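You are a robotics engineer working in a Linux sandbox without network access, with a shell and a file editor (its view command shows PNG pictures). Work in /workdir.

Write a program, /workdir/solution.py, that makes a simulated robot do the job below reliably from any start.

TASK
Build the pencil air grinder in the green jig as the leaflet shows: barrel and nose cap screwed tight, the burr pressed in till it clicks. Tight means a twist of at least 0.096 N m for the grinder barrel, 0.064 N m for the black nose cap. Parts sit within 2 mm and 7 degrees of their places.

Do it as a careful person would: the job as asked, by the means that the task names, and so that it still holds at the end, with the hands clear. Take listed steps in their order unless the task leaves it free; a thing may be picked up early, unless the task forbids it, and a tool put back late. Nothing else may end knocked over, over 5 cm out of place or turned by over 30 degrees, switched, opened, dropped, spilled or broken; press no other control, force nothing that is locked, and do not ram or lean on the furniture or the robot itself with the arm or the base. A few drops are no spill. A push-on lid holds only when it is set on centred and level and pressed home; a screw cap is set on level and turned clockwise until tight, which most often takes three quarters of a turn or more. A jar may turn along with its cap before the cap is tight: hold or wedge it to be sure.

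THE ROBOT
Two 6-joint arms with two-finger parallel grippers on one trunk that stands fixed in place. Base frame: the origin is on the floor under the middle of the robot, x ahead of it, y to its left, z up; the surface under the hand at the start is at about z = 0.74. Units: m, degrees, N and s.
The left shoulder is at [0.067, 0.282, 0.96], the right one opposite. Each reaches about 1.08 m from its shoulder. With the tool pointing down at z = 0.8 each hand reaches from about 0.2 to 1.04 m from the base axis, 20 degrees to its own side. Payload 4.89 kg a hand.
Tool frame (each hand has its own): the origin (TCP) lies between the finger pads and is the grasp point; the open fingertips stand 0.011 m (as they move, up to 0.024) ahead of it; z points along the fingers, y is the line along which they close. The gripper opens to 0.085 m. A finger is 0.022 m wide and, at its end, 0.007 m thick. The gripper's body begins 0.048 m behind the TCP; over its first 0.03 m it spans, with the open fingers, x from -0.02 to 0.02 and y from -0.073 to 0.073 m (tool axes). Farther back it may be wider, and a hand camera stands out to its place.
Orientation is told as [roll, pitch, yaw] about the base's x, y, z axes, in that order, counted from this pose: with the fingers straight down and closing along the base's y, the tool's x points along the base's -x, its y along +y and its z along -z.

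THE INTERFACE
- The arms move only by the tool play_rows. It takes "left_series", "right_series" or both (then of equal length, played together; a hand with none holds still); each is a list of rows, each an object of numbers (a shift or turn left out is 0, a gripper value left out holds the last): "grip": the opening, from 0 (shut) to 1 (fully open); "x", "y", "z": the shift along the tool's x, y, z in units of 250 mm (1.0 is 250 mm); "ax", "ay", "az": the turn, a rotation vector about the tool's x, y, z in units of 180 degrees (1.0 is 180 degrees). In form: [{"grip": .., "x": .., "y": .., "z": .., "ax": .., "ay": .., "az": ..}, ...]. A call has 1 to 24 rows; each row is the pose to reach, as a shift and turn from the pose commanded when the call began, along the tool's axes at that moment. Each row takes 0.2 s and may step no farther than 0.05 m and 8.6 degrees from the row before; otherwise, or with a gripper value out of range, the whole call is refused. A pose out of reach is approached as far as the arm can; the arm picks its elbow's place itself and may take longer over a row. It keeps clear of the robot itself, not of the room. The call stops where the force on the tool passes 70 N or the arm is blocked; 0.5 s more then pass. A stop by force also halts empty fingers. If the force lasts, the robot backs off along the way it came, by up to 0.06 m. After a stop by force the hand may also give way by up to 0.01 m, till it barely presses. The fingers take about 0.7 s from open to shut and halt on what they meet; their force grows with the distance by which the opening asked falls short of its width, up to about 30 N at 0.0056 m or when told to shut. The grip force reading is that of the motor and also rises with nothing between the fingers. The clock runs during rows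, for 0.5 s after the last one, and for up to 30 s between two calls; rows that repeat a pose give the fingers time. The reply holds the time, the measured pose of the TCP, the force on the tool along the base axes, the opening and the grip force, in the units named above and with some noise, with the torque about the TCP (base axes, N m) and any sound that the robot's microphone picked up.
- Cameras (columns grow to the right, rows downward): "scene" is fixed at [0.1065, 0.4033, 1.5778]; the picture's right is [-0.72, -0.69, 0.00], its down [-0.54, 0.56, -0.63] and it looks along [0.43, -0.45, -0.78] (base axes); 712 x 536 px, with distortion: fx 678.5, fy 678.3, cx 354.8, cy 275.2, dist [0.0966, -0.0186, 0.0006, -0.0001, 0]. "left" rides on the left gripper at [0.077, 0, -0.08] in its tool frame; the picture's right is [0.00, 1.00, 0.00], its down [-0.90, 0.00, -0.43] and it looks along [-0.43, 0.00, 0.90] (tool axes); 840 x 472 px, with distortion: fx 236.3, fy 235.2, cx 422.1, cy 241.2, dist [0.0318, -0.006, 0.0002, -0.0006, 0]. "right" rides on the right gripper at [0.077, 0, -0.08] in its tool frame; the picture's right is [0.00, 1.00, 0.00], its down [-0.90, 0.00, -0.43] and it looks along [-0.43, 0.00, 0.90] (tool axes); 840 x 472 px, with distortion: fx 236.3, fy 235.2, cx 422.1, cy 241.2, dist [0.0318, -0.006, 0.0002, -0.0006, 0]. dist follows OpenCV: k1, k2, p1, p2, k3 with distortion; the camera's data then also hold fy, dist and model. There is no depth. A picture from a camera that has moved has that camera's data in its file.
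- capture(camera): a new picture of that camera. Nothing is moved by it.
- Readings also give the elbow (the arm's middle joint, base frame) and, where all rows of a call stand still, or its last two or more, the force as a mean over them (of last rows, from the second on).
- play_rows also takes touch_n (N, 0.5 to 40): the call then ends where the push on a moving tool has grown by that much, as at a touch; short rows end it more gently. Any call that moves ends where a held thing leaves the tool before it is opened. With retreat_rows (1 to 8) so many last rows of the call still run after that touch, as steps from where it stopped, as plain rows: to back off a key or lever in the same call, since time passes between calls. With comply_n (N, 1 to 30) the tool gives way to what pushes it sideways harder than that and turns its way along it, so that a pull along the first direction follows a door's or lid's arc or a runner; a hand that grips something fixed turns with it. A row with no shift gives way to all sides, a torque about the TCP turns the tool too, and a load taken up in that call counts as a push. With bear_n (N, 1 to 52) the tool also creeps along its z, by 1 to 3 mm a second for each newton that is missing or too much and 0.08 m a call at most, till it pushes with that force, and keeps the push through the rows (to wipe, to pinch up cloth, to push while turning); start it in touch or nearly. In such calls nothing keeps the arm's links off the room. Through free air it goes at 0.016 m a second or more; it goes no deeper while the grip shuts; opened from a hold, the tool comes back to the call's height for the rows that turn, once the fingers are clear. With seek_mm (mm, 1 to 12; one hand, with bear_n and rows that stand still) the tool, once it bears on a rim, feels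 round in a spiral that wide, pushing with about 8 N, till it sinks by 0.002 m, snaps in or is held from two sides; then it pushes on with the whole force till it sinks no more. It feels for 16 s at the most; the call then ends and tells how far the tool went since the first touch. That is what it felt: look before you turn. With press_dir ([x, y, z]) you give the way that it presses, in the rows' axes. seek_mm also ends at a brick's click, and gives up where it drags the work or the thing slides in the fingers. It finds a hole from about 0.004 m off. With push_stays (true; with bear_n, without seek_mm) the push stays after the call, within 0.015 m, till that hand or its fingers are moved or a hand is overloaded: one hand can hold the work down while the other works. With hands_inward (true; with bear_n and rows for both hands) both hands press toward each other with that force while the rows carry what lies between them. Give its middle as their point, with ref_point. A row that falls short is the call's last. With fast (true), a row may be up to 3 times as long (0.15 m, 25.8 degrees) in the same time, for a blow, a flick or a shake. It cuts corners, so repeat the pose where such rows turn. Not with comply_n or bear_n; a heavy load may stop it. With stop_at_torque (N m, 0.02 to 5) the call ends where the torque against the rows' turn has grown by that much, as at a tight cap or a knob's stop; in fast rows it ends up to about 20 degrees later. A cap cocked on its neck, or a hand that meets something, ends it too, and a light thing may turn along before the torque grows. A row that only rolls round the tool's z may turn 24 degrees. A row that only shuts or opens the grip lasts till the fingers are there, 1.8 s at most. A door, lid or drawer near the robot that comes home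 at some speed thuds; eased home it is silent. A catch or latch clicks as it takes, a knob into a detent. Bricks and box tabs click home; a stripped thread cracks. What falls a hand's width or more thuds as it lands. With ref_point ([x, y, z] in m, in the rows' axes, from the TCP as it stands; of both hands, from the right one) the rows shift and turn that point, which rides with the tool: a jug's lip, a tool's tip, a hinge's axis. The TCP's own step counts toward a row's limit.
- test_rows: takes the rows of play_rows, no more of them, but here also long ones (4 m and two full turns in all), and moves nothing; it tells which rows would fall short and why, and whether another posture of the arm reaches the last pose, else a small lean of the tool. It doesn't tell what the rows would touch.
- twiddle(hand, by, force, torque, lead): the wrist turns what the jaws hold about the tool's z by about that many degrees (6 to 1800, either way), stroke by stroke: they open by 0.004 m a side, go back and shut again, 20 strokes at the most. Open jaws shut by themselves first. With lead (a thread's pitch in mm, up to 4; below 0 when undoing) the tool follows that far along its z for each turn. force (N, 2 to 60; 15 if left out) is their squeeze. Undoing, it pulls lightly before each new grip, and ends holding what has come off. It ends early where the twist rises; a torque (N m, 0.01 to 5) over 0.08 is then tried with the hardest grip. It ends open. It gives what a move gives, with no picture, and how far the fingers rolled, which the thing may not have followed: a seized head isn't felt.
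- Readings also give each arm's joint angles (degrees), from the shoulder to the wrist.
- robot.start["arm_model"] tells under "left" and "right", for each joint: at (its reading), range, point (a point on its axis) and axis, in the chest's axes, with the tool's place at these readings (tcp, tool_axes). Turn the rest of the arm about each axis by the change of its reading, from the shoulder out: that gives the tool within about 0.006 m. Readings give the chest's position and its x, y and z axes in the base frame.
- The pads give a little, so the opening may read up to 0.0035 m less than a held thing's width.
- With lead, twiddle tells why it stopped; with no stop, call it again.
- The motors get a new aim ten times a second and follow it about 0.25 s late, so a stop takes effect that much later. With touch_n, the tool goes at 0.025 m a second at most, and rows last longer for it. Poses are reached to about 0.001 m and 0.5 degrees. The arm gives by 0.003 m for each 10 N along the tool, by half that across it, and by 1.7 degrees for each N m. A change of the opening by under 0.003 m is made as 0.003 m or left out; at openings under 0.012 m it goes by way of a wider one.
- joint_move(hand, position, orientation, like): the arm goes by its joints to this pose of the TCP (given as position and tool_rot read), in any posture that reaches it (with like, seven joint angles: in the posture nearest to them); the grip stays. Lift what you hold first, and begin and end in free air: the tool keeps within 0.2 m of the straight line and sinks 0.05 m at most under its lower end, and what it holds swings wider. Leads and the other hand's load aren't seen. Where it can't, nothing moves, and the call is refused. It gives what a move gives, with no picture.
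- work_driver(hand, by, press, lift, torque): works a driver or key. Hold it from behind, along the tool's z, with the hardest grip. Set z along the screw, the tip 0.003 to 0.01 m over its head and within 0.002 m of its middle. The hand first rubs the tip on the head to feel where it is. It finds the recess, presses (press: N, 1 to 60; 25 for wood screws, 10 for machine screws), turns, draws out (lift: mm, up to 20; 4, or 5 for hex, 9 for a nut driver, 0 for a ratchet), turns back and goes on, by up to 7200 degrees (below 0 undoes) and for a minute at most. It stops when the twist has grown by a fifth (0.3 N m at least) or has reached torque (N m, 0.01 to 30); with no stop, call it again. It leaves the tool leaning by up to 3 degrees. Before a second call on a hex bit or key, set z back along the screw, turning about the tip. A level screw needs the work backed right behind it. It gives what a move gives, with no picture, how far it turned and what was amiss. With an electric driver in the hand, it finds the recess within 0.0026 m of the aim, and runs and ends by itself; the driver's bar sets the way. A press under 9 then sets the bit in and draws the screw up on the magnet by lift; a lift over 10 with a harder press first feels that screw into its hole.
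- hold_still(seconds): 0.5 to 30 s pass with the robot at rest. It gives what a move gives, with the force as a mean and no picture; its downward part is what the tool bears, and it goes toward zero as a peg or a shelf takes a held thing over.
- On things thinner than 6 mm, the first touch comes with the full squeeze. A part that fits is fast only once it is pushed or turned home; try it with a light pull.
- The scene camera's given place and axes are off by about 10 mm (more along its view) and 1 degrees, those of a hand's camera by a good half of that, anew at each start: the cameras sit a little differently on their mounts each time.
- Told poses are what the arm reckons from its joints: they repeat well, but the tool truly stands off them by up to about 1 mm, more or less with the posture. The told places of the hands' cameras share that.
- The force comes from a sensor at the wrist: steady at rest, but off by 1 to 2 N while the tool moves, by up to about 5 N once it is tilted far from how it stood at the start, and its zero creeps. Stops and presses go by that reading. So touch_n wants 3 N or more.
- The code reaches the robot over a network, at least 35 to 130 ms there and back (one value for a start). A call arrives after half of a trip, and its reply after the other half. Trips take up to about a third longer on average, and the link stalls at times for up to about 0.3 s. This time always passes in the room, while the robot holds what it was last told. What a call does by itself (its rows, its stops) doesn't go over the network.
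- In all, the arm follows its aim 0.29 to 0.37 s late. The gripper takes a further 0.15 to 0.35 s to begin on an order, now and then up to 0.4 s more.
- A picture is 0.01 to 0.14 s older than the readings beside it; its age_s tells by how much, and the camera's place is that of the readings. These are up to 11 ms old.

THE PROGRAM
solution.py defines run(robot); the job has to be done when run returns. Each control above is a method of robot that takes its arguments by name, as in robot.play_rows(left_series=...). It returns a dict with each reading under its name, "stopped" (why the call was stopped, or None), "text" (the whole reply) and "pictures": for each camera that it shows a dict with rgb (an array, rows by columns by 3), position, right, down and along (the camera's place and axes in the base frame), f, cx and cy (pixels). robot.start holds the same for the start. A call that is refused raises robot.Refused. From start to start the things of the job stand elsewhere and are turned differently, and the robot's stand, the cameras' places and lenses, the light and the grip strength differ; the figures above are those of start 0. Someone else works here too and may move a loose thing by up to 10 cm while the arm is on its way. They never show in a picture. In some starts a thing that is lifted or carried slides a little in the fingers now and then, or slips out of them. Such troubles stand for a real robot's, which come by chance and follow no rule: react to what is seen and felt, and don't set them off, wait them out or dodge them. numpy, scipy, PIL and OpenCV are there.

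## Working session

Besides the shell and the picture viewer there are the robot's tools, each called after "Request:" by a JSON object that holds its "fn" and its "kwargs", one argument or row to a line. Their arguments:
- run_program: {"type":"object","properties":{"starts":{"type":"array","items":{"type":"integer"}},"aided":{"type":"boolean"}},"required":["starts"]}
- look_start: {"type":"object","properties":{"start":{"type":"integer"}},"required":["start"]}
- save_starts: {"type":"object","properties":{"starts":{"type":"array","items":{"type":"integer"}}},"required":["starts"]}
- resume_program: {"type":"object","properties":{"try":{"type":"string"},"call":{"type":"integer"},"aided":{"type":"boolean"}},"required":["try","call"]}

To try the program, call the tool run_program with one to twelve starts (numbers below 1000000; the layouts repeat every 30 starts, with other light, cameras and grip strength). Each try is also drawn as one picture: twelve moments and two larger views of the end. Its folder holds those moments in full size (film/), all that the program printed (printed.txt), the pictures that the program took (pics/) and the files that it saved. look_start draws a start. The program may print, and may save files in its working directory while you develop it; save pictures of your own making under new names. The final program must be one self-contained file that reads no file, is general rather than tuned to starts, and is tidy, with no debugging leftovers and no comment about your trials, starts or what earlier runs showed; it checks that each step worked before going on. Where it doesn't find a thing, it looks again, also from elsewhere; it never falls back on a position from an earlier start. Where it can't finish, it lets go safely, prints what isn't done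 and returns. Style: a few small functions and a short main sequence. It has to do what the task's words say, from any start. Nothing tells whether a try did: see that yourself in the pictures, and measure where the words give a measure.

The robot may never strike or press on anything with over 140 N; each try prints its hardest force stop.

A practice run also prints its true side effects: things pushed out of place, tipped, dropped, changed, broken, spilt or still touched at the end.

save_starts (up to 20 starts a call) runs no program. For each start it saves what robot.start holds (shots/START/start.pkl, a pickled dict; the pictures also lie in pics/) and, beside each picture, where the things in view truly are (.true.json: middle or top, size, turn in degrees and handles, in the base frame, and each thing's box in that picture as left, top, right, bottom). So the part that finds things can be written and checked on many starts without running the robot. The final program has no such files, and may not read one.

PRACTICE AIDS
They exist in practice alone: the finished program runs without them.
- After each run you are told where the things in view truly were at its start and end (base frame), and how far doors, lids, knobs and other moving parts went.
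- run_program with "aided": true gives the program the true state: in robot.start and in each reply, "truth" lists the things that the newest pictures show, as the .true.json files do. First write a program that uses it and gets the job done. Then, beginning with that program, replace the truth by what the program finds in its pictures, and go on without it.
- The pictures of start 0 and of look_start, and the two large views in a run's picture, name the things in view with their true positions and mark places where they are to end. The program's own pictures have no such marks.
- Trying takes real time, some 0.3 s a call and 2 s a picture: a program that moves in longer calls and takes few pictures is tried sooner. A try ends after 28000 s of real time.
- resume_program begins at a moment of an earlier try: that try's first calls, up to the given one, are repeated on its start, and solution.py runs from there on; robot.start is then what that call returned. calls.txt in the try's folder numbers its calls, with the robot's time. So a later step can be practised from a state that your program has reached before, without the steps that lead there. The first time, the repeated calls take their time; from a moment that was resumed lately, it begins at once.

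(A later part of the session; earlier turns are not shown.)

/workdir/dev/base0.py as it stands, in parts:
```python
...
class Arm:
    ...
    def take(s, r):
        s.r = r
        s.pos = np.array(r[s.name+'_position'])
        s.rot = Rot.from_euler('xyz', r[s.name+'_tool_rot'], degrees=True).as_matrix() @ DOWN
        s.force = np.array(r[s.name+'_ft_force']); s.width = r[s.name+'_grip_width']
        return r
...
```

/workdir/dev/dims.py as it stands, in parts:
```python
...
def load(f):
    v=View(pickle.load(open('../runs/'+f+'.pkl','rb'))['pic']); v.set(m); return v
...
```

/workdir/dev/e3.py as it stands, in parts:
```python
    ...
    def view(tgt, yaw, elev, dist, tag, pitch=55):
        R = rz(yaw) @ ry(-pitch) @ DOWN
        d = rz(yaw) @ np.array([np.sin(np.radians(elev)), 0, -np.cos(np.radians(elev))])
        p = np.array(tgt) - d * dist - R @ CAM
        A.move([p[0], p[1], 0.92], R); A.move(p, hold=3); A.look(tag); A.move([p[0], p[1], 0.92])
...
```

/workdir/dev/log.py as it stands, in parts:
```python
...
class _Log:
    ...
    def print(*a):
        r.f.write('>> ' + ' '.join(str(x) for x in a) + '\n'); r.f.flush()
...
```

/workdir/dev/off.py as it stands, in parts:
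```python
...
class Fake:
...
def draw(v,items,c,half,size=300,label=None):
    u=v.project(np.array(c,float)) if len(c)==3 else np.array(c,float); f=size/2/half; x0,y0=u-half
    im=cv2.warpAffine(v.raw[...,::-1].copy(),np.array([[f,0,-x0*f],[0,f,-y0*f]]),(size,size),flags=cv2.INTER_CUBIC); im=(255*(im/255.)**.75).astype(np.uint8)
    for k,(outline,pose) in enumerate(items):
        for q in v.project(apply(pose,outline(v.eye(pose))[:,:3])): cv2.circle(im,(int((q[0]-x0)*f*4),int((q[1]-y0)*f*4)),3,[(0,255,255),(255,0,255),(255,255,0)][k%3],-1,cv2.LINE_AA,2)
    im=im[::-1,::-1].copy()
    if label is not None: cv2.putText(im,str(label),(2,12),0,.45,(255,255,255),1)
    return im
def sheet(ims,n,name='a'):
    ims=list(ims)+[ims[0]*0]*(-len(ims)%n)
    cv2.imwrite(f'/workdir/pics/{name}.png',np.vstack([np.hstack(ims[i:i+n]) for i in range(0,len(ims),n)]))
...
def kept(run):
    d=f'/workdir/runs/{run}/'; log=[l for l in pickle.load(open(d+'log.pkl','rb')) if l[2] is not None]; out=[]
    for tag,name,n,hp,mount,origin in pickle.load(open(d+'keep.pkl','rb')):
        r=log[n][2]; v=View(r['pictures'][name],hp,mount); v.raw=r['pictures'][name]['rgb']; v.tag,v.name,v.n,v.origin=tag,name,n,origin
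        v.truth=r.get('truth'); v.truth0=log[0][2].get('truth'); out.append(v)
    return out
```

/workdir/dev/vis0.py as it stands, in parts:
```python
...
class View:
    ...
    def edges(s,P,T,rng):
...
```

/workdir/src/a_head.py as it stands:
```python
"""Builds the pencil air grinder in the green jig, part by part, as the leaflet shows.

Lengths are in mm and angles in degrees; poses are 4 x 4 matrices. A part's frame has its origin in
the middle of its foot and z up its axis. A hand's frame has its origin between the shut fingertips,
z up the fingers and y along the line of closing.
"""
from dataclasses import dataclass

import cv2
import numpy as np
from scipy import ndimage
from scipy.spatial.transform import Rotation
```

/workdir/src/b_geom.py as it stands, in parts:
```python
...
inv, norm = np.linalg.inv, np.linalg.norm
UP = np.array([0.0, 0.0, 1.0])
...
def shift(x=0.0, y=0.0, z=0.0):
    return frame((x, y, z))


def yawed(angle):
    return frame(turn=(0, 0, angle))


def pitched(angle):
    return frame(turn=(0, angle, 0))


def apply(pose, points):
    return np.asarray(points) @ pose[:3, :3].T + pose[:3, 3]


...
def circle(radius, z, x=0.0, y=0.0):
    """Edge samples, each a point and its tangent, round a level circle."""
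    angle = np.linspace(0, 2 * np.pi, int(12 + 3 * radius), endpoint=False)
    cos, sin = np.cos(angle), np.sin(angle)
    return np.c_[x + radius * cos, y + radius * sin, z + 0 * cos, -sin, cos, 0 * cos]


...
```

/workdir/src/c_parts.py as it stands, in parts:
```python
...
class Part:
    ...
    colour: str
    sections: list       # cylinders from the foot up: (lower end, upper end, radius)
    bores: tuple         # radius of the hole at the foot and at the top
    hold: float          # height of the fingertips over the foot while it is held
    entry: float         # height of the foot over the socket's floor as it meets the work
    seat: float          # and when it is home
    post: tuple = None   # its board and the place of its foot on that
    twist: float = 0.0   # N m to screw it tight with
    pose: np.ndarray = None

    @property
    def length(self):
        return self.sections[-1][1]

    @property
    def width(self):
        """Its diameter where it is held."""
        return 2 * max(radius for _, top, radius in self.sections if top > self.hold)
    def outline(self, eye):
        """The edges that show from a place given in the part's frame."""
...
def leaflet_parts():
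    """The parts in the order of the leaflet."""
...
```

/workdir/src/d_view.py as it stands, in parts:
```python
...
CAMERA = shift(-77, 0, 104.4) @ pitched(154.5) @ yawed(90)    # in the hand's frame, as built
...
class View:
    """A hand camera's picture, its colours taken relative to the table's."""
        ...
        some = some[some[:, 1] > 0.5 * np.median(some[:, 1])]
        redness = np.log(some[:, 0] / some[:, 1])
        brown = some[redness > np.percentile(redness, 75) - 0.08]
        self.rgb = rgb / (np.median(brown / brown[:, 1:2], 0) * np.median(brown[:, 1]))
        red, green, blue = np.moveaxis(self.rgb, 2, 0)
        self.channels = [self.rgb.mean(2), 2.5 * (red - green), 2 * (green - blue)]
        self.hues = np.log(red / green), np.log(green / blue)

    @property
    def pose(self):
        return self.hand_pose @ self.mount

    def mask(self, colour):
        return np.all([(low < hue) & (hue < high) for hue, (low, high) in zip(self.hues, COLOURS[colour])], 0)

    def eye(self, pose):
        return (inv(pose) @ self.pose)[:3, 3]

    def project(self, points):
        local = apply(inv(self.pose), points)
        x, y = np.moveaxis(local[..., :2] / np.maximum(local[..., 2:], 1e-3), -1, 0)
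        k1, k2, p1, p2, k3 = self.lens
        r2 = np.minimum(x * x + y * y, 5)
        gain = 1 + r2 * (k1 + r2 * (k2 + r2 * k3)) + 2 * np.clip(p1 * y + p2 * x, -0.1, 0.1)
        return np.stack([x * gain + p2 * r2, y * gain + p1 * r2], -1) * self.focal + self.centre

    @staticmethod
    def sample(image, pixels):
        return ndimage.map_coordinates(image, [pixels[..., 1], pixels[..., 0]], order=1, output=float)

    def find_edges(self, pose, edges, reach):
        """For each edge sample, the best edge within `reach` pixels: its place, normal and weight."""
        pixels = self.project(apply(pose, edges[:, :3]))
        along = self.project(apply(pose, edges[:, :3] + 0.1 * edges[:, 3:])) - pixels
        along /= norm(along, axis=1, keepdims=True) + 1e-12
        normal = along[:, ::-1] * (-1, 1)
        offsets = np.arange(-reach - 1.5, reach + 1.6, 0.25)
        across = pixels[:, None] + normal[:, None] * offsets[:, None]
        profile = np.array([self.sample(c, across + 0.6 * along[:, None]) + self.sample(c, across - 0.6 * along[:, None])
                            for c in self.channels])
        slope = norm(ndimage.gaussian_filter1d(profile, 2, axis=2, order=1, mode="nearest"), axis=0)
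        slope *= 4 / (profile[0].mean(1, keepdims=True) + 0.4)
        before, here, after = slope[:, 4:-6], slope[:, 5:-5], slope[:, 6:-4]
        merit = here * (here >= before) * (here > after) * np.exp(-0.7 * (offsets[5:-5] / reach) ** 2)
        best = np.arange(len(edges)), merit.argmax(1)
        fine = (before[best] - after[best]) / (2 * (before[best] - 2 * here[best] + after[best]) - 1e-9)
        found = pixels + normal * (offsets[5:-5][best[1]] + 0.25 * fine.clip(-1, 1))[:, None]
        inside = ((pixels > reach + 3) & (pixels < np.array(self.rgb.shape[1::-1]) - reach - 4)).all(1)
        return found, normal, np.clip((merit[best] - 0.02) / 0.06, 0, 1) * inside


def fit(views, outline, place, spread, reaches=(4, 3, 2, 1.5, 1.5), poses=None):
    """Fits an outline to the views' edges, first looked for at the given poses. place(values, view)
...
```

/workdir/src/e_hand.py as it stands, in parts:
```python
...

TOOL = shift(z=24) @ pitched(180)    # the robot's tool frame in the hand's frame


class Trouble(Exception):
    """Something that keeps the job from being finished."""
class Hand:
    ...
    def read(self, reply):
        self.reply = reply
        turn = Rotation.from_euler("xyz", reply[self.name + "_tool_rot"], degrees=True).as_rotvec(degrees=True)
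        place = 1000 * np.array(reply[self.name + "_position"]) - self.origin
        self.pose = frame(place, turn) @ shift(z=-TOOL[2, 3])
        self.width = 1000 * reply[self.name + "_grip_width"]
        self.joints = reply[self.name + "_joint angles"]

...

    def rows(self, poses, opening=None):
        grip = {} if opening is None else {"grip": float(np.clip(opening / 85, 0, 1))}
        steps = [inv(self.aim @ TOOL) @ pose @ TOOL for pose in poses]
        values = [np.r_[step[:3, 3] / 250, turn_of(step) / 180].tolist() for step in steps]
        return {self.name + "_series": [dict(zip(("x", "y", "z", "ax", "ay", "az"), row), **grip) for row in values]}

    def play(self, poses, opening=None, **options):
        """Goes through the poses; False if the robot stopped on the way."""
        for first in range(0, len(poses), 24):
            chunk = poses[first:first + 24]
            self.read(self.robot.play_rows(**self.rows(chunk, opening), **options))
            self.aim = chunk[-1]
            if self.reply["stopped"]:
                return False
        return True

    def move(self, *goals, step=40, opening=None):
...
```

View /workdir/pics/a.png

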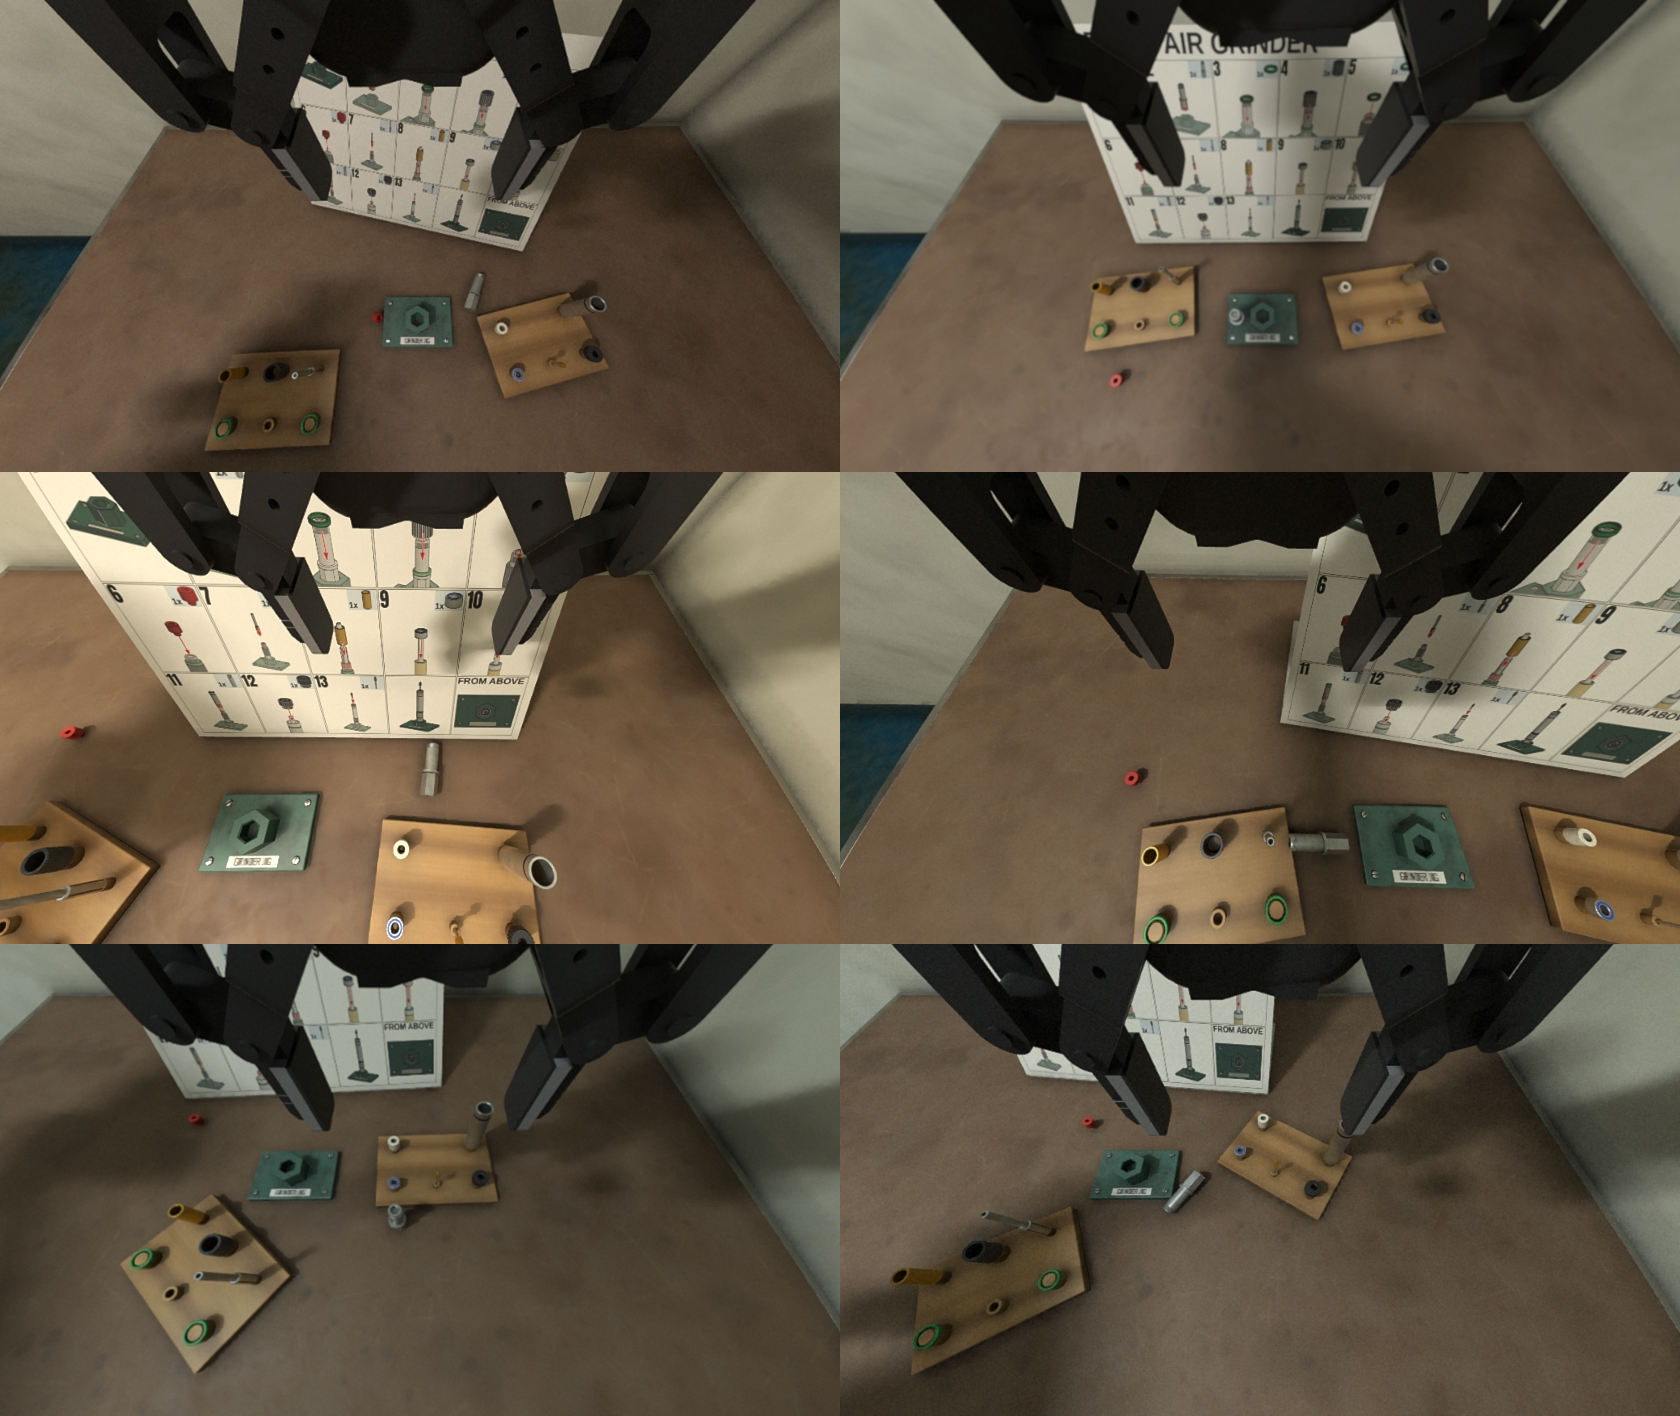

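```bash
cd /workdir && python - <<'E'
p='src/e_hand.py'; s=open(p).read()
s=s.replace('''            if self.reply["stopped"]:
                return False
        return True
''','''            if self.reply["stopped"] or "out of reach" in self.reply["text"]:
                return False
        return True
''')
s=s.replace('''    def rows(self''','''    def posture(self, pose):
        """For a pose of the hand: the arm's heading, the places of its wrist joints, and whether it reaches."""
        base = 1000 * np.add(self.reply["chest position"], self.robot.start["arm_model"][self.name]["point"][0])
        wrist = apply(pose, WRIST * UP)
        x, y, _ = wrist + self.origin - base
        heading = np.degrees(np.arctan2(y, x) + self.side * np.arcsin(min(ARM_OFFSET / np.hypot(x, y), 1)))
        across = yawed(heading)[:3, 1]
        outward = np.cross(across, pose[:3, 2])
        outward /= norm(outward)
        joint = wrist - WRIST_LINK * outward
        forearm = joint + self.side * ARM_OFFSET * across
        reaches = 250 < norm(forearm + self.origin - base) < ARM_LENGTH and outward @ pose[:3, 0] > -0.97
        return heading, np.array([wrist, joint, forearm]), reaches

    def shape(self, pose, opening):
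        """Points on the fingers, the gripper, the camera and the wrist, the upper ones with room to spare."""
        gap = opening / 2
        profile = np.array([(11, gap, 0), (11, gap + 7.5, 0), (11, gap + 9, 18), (12, gap + 16, 23),
                            (16, gap + 33, 45), (23, 72, 80)])
        finger = np.linspace(profile[:-1], profile[1:], 6).reshape(-1, 3)
        fingers = [finger * (x, y, 1) for x in np.linspace(-1, 1, 9) for y in (-1, 1)]
        body = [circle(radius, z)[::2, :3] for radius, z in [(12, 72), (24, 82), (34, 85), (44, 90), (46, 130), (48, 180)]]
        camera = apply(CAMERA, np.mgrid[-28:29:7, -28:29:7, -30:6:7].reshape(3, -1).T)
        joints = [circle(radius, z)[::3, :3] + joint for joint in self.posture(pose)[1]
                  for radius, z in [(15, -70), (35, -65), (55, -45), (70, 0)]]
        return np.vstack([apply(pose, np.vstack(fingers + body + [camera]))] + joints)

    def rows(self''')
s=s.replace('''in the hand's frame

''','''in the hand's frame
WRIST, WRIST_LINK, ARM_OFFSET, ARM_LENGTH = 266, 100, 134, 800

''',1)
open(p,'w').write(s)
E
cd dev; cat > t4.py <<'E'
from off import *
ims=[]
for s,n in [(7,'right'),(14,'right'),(9,'left'),(6,'left'),(1,'left'),(15,'left')]:
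    st=pickle.load(open(f'/workdir/shots/{s}/start.pkl','rb')); f=Fake(st); p=st['pictures']['scene']
    P=np.eye(4); P[:3,:3]=np.array([p[k] for k in('right','down','along')]).T; P[:3,3]=np.array(p['position'])*1000-(620,0,740)
    v=View(p,P,np.eye(4)); im=cv2.resize((255*(p['rgb'][...,::-1]/255.)**.6).astype(np.uint8),None,fx=2,fy=2)
    best=None
    for n in('left','right'):
        h=Hand(f,n); pts=h.shape(h.pose,85)
        for q in v.project(pts)[::2]: cv2.circle(im,(int(q[0]*2),int(q[1]*2)),1,(0,255,255),-1)
        c=v.project(apply(h.pose,(-30,0,90)))*2
        if best is None or norm(c-(712,536))<norm(best-(712,536)): best=c
    x,y=np.clip(best-270,0,(1424-540,1072-540)).astype(int); ims.append(im[y:y+540,x:x+540])
sheet(ims,3); print(len(pts),h.posture(h.pose)[1]+h.origin-(0,0,960),st['arm_model']['right']['point'][4:],h.posture(h.pose)[0],h.joints)
E
python t4.py
```

```text
1947 [[ 597.9  -258.1   349.5 ]
 [ 498.03 -263.25  349.5 ]
 [ 504.93 -397.07  349.5 ]] [[0.5044, -0.39, 0.3496], [0.4978, -0.2632, 0.3496], [0.5977, -0.258, 0.2495]] 2.949744899246962 [3.0, 8.1, 0.0, 92.4, 100.5, 90.0, 3.0]
```

View /workdir/pics/a.png

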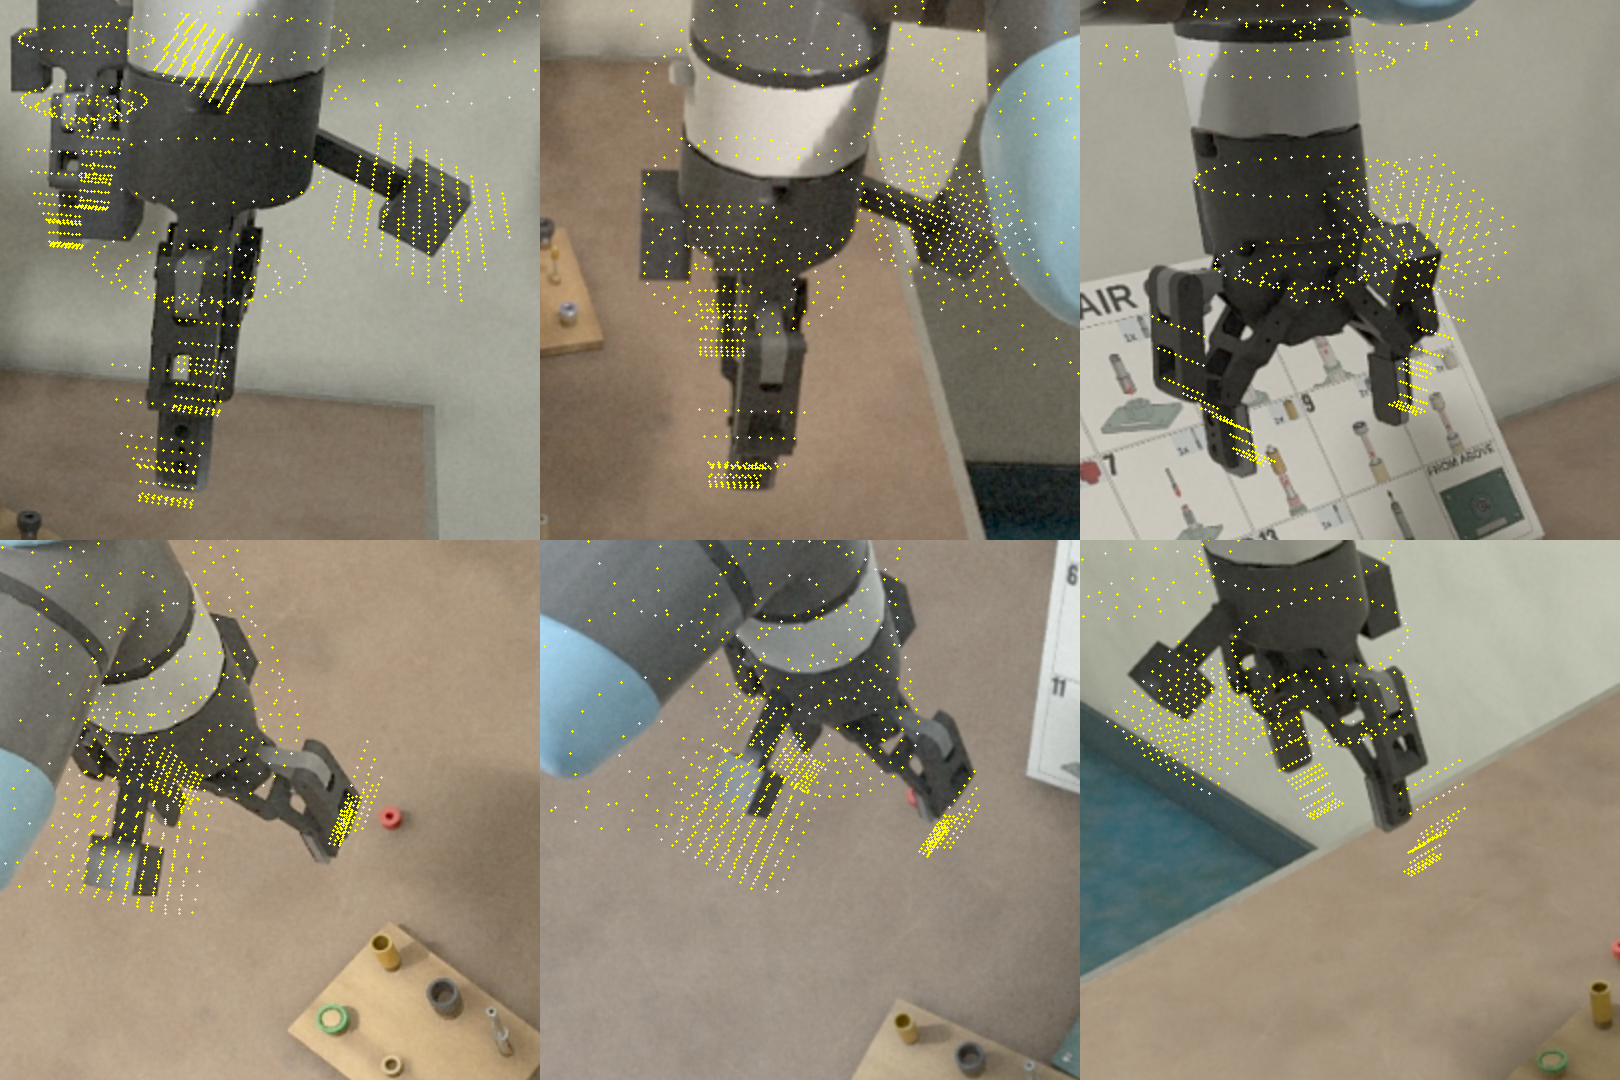

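```bash
cd /workdir && python - <<'E'
p='src/e_hand.py'; s=open(p).read()
s=s.replace("[(12, 72), (24, 82), (34, 85), (44, 90), (46, 130), (48, 180)]]","[(12, 72), (24, 82), (34, 105), (46, 112), (57, 118), (57, 170)]]")
s=s.replace("np.mgrid[-28:29:7, -28:29:7, -30:6:7]","np.mgrid[-24:25:8, -24:25:8, -30:11:10]")
open(p,'w').write(s)
p='src/c_parts.py'; s=open(p).read()
s=s.replace('''    pose: np.ndarray = None
''','''    rest: tuple = None   # where it is: x and y of its middle, height of its lowest point, yaw, tilt
''')
s=s.replace('''    @property
    def width(self):
        """Its diameter where it is held."""
        return 2 * max(radius for _, top, radius in self.sections if top > self.hold)
''','''    @property
    def handle(self):
        """The section by which it is held."""
        return next(section for section in self.sections if section[1] > self.hold + 2)

    @cached_property
    def surface(self):
        return np.vstack([circle(radius, z)[:, :3] for low, high, radius in self.sections
                          for z in np.linspace(low, high, 2 + int(high - low) // 3)])

    def resting(self, x, y, level, yaw, tilt):
        pose = shift(x, y) @ yawed(yaw) @ pitched(tilt) @ shift(z=-self.length / 2)
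        return shift(z=level - apply(pose, self.surface)[:, 2].min()) @ pose

    @property
    def pose(self):
        return self.resting(*self.rest)
''')
open(p,'w').write(s)
p='src/a_head.py'; s=open(p).read()
s=s.replace("import dataclass\n","import dataclass\nfrom functools import cached_property\n")
open(p,'w').write(s)
p='src/c_parts.py'; s=open(p).read()
s=s.replace('"black"','"grey"').replace('"white"','"grey"')
open(p,'w').write(s)
p='src/d_view.py'; s=open(p).read()
s=s.replace('''    def find_edges(''','''    def edge_maps(self):
        """How clear an edge there is at each pixel, for each of eight directions."""
        across, down = (np.array([cv2.Sobel(c, -1, *way) / 8 for c in self.channels]) for way in ((1, 0), (0, 1)))
        slope = np.array([norm(np.cos(a) * down - np.sin(a) * across, axis=0) for a in np.arange(8) * np.pi / 8])
        slope *= (slope / (slope.max(0) + 1e-6)) ** 4 / (self.channels[0] + 0.2)
        return np.clip((slope - 0.015) / 0.06, 0, 1)

    def trace(self, pose, edges):
        """Where edge samples fall in the picture, and their directions there."""
        pixels = self.project(apply(pose, edges[:, :3]))
        along = self.project(apply(pose, edges[:, :3] + 0.1 * edges[:, 3:])) - pixels
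        return pixels, along / (norm(along, axis=1, keepdims=True) + 1e-12)

    def find_edges(''')
s=s.replace('''        pixels = self.project(apply(pose, edges[:, :3]))
        along = self.project(apply(pose, edges[:, :3] + 0.1 * edges[:, 3:])) - pixels
        along /= norm(along, axis=1, keepdims=True) + 1e-12
''','''        pixels, along = self.trace(pose, edges)
''')
s+='''
def refine(views, part, rest):
    """Fits a part near the given way of resting; returns the fitted one and its quality."""
    loose = 8 if rest[4] % 180 else 1e-6
    values, quality = fit(views, part.outline, lambda values, _: part.resting(*rest + values), [3, 3, 1e-6, loose, loose])
    return rest + values.round(3), quality


def recognise(view, part, x, y, level):
    """Tries all ways in which a part can rest near a spot; returns the best one and its quality."""
    maps = view.edge_maps() * (0.5 + 0.5 * ndimage.binary_dilation(view.mask(part.colour), iterations=3))
    middle = np.array([x, y, level + part.length / 4])
    shifts = np.mgrid[-22:23, -22:23, 0:1].reshape(3, -1).T
    moves = (view.project(middle + shifts) - view.project(middle)).round().astype(int) @ (1, maps.shape[2])
    results = []
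    for tilt in (0, 25, 52, 67, 78, 86, 94, 105, 130, 155, 180):
        guesses = []
        for yaw in np.arange(0, 360, min(200 / part.length, 15) if tilt % 180 else 360):
            pose = part.resting(x, y, level, yaw, tilt)
            pixels, along = view.trace(pose, part.outline(view.eye(pose)))
            direction = np.round(np.arctan2(along[:, 1], along[:, 0]) * 8 / np.pi).astype(int) % 8
            index = np.ravel_multi_index((direction, *pixels.round().astype(int).T[::-1]), maps.shape, "clip")
            merit = maps.take(index + moves[:, None], mode="clip").mean(1)
            guesses.append((merit.max(), *(middle + shifts[merit.argmax()])[:2], level, yaw, tilt))
        rest, quality = refine([view], part, np.array(max(guesses)[1:]))
        results.append((max(guesses)[0], quality, len(index), rest))
    return results

'''
open(p,'w').write(s)
E
cd dev; cat > t5.py <<'E'
from off import *
import time
P=leaflet_parts(); ims=[]; rng=np.random.default_rng(0)
for s in [6,7,14,15,10,21,19,11]:
    for v in kept(f'009_start{s}'):
        if v.tag.startswith('top') and (s in(14,10,21) or 'stem' in v.tag):
            t=[t for t in v.truth0 if t['name']==v.tag[4:]][0]; c=np.array(t['centre'])*1000-v.origin; p=P[0] if 'stem' in v.tag else P[4]
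            t0=time.time(); R=recognise(v,p,*(c[:2]+rng.uniform(-12,12,2)),8 if s==10 and p is P[0] else 0)
            R.sort(key=lambda r:-r[0]-r[1]); print(s,v.tag,c,t['tilt'],round(time.time()-t0,1))
            for r in R[:3]: print('    %.2f %.2f'%r[:2],r[2],r[3])
            ims.append(draw(v,[(p.outline,p.resting(*R[0][3]))],c,50,320,s))
sheet(ims,5)
E
python t5.py
```

```text
6 top inlet stem [  66.98 -190.19    9.6 ] 95 1.8
    0.77 0.75 188 [  66.97 -189.93    0.    353.43   97.82]
    0.67 0.76 205 [  66.91 -189.97    0.    353.57   98.38]
    0.66 0.74 190 [  67.01 -189.92    0.    353.39   97.49]
7 top inlet stem [-30.49 -71.41  10.5 ] 95 2.0
    0.67 0.61 187 [-30.51 -70.83   0.   143.01  97.41]
    0.61 0.64 205 [-30.4  -70.9    0.   143.16  99.04]
    0.59 0.56 183 [-30.76 -70.66   0.   142.73  93.12]
14 top inlet stem [ 46.22 -95.7   10.  ] 94 2.2
    0.79 0.84 204 [ 46.6  -96.42   0.   335.91  93.26]
    0.81 0.81 187 [ 46.57 -96.42   0.   336.3   92.22]
    0.78 0.80 188 [ 46.46 -96.37   0.   336.23  92.87]
14 top red end plate [ 5.6  66.17  7.  ] 52 0.4
    0.94 0.85 91 [  5.61  65.57   0.   254.93  49.53]
    0.87 0.85 98 [  5.59  65.61   0.   255.13  50.1 ]
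    0.79 0.85 100 [  5.6   65.65   0.   255.27  50.59]
15 top inlet stem [ -0.21 103.42  13.8 ] 79 2.0
    0.69 0.69 225 [ -0.05 103.01   0.    89.03  79.56]
    0.61 0.69 187 [ -0.04 103.01   0.    89.06  79.63]
    0.59 0.67 216 [ -0.17 103.01   0.    88.65  79.54]
10 top inlet stem [-2.19 38.11 39.  ] 0 1.6
    0.82 0.59 120 [-2.57 38.37  8.    0.    0.  ]
    0.73 0.30 93 [ -4.07  39.15   8.     0.   180.  ]
    0.51 0.47 185 [26.76 22.6   8.   89.17 86.38]
10 top red end plate [-82.19 205.11   6.  ] 0 0.3
    1.00 0.94 77 [-81.61 205.14   0.   214.2    2.52]
    1.00 0.93 68 [-81.81 205.01   0.     0.     0.  ]
    0.97 0.51 92 [-81.9  205.11   0.   284.35 165.31]
21 top inlet stem [ 127.1 -241.2   31.7] 0 1.6
    0.79 0.70 79 [ 127.13 -241.41    0.      0.    180.  ]
    0.72 0.71 108 [ 126.88 -241.29    0.      0.      0.  ]
    0.46 0.50 170 [ 127.86 -242.25    0.    306.7    23.83]
21 top red end plate [ 17.96 332.93   6.9 ] 0 0.4
    1.00 0.97 76 [ 18.15 333.38   0.   200.17   1.22]
    1.00 0.97 55 [ 18.05 333.33   0.     0.     0.  ]
    0.98 0.55 59 [ 17.88 333.31   0.     0.   180.  ]
19 top inlet stem [ -73.17 -144.88   31.9 ] 0 1.6
    0.79 0.58 58 [ -72.35 -145.28    0.      0.    180.  ]
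    0.85 0.42 92 [ -72.63 -144.09    0.      0.      0.  ]
    0.55 0.41 164 [ -72.16 -145.81    0.    304.11   24.9 ]Traceback (most recent call last):
  File "/workdir/dev/t5.py", line 5, in <module>
    for v in kept(f'009_start{s}'):
             ~~~~^^^^^^^^^^^^^^^^^
  File "/workdir/dev/off.py", line 34, in kept
    for tag,name,n,hp,mount,origin in pickle.load(open(d+'keep.pkl','rb')):
                                                  ~~~~^^^^^^^^^^^^^^^^^^^
FileNotFoundError: [Errno 2] No such file or directory: '/workdir/runs/009_start11/keep.pkl'
```

View /workdir/pics/a.png

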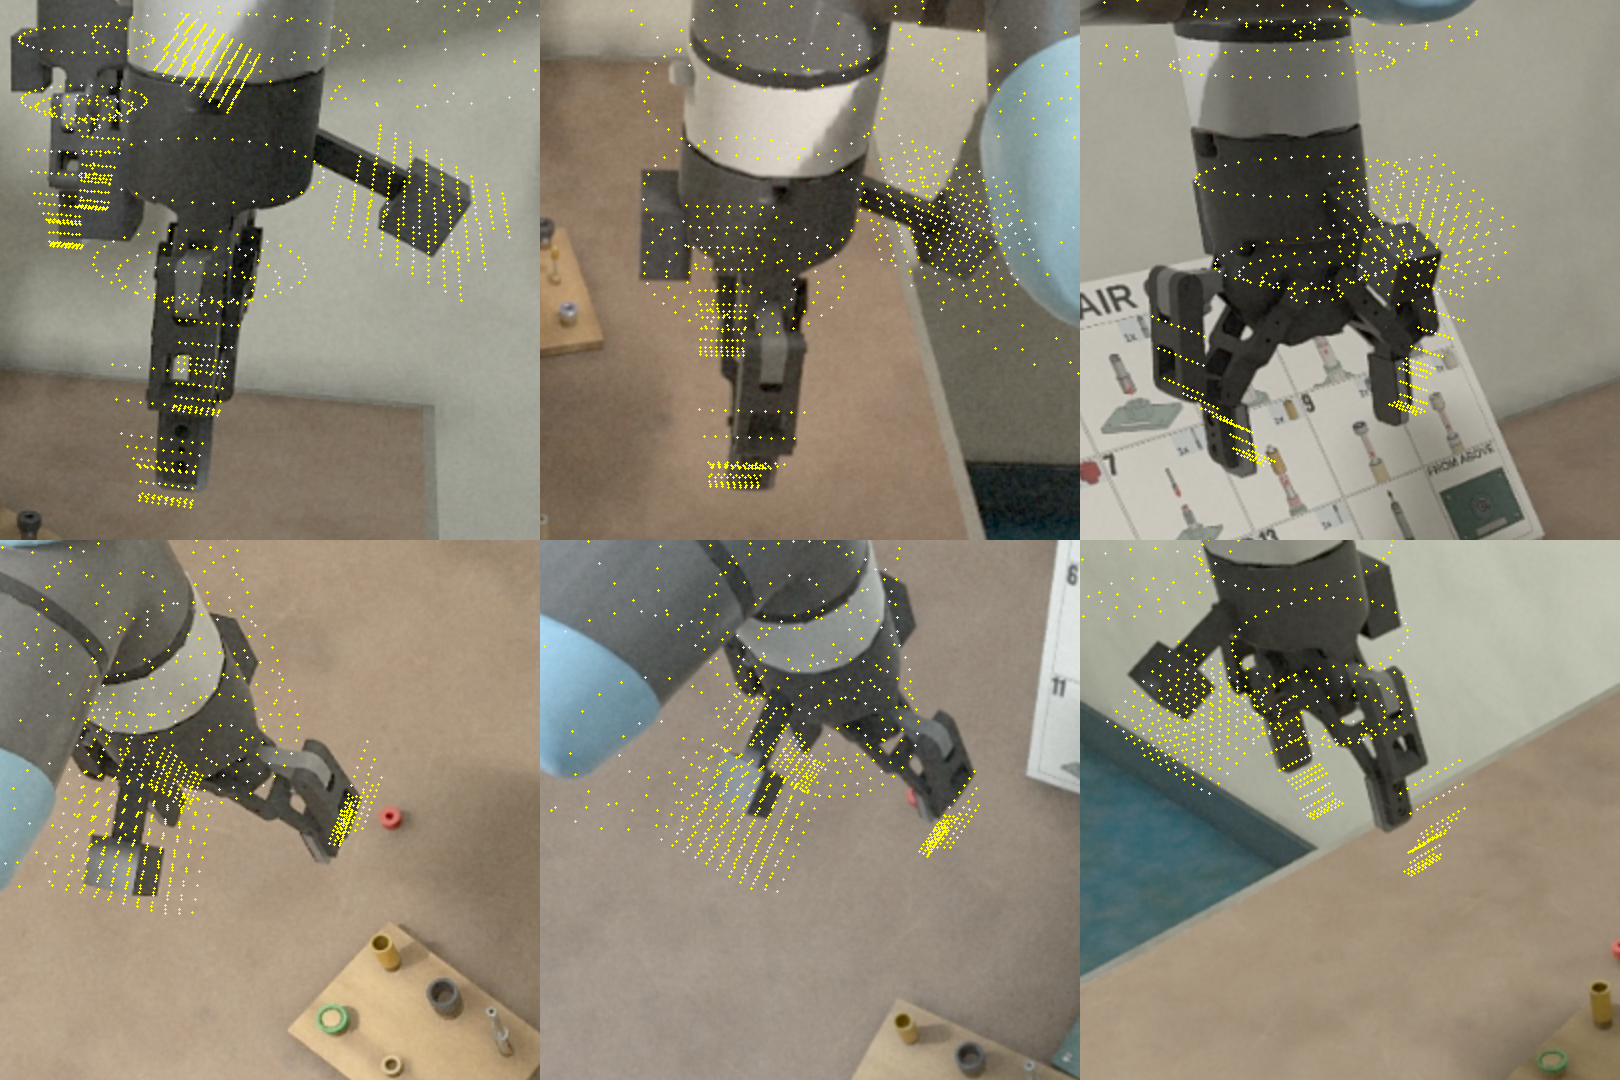

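```bash
cd /workdir && sed -i 's/def recognise(view, part, x, y, level):/def recognise(views, part, x, y, level):/; s/    maps = view.edge_maps() \*/    view = views[0]\n&/; s/refine(\[view\], part, np.array(max/refine(views, part, np.array(max/' src/d_view.py && cd dev && cat > t5.py <<'E'
from off import *
import time
P=leaflet_parts(); ims=[]; rng=np.random.default_rng(0)
for s in [6,14,15,10,21,19,9]:
    K=kept(f'009_start{s}')
    for v,w in zip(K,K[1:]):
        if v.tag.startswith('top') and (s in(14,) or 'stem' in v.tag):
            t=[t for t in v.truth0 if t['name']==v.tag[4:]][0]; c=np.array(t['centre'])*1000-v.origin; p=P[0] if 'stem' in v.tag else P[4]
            t0=time.time(); R=recognise([v,w],p,*(c[:2]+rng.uniform(-12,12,2)),8 if s==10 and p is P[0] else 0)
            R.sort(key=lambda r:-r[0]-r[1]); print(s,v.tag,c,t['tilt'],round(time.time()-t0,1))
            for r in R[:2]: print('    %.2f %.2f'%r[:2],r[2],r[3])
            for u in(v,w): ims.append(draw(u,[(lambda e:p.outline(e)[::2],p.resting(*R[0][3]))],c,45 if t['tilt']>60 else 30,330,s))
sheet(ims,4)
E
python t5.py
```

```text
6 top inlet stem [  66.98 -190.19    9.6 ] 95 2.3
    0.77 0.77 188 [  67.13 -190.13    0.    353.83   94.78]
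    0.67 0.77 205 [  67.12 -190.13    0.    353.87   95.23]
14 top inlet stem [ 46.22 -95.7   10.  ] 94 2.2
    0.74 0.69 186 [ 46.31 -96.25   0.   335.37  94.91]
    0.69 0.69 184 [ 46.35 -96.27   0.   335.37  94.94]
14 top red end plate [ 5.6  66.17  7.  ] 52 0.5
    0.95 0.67 90 [  5.44  65.71   0.   255.07  50.48]
    0.92 0.67 96 [  5.46  65.74   0.   255.04  51.02]
15 top inlet stem [ -0.21 103.42  13.8 ] 79 2.0
    0.67 0.68 226 [ -0.53 103.14   0.    87.78  80.18]
    0.63 0.67 218 [ -0.54 103.12   0.    87.73  79.97]
10 top inlet stem [-2.19 38.11 39.  ] 0 1.7
    0.86 0.60 97 [-1.97 38.35  8.    0.    0.  ]
    0.94 0.34 55 [ -3.87  37.81   8.     0.   180.  ]
21 top inlet stem [ 127.1 -241.2   31.7] 0 1.7
    0.72 0.63 118 [ 127.03 -241.13    0.      0.      0.  ]
    0.70 0.44 92 [ 127.05 -241.62    0.      0.    180.  ]
19 top inlet stem [ -73.17 -144.88   31.9 ] 0 1.6
    0.83 0.57 116 [ -72.8  -145.11    0.      0.      0.  ]
    0.93 0.34 87 [ -74.58 -144.13    0.      0.    180.  ]
9 top inlet stem [  54.08 -298.88   31.6 ] 0 1.7
    0.72 0.63 118 [  54.31 -298.95    0.      0.      0.  ]
    0.74 0.25 92 [  54.24 -298.47    0.      0.    180.  ]
```

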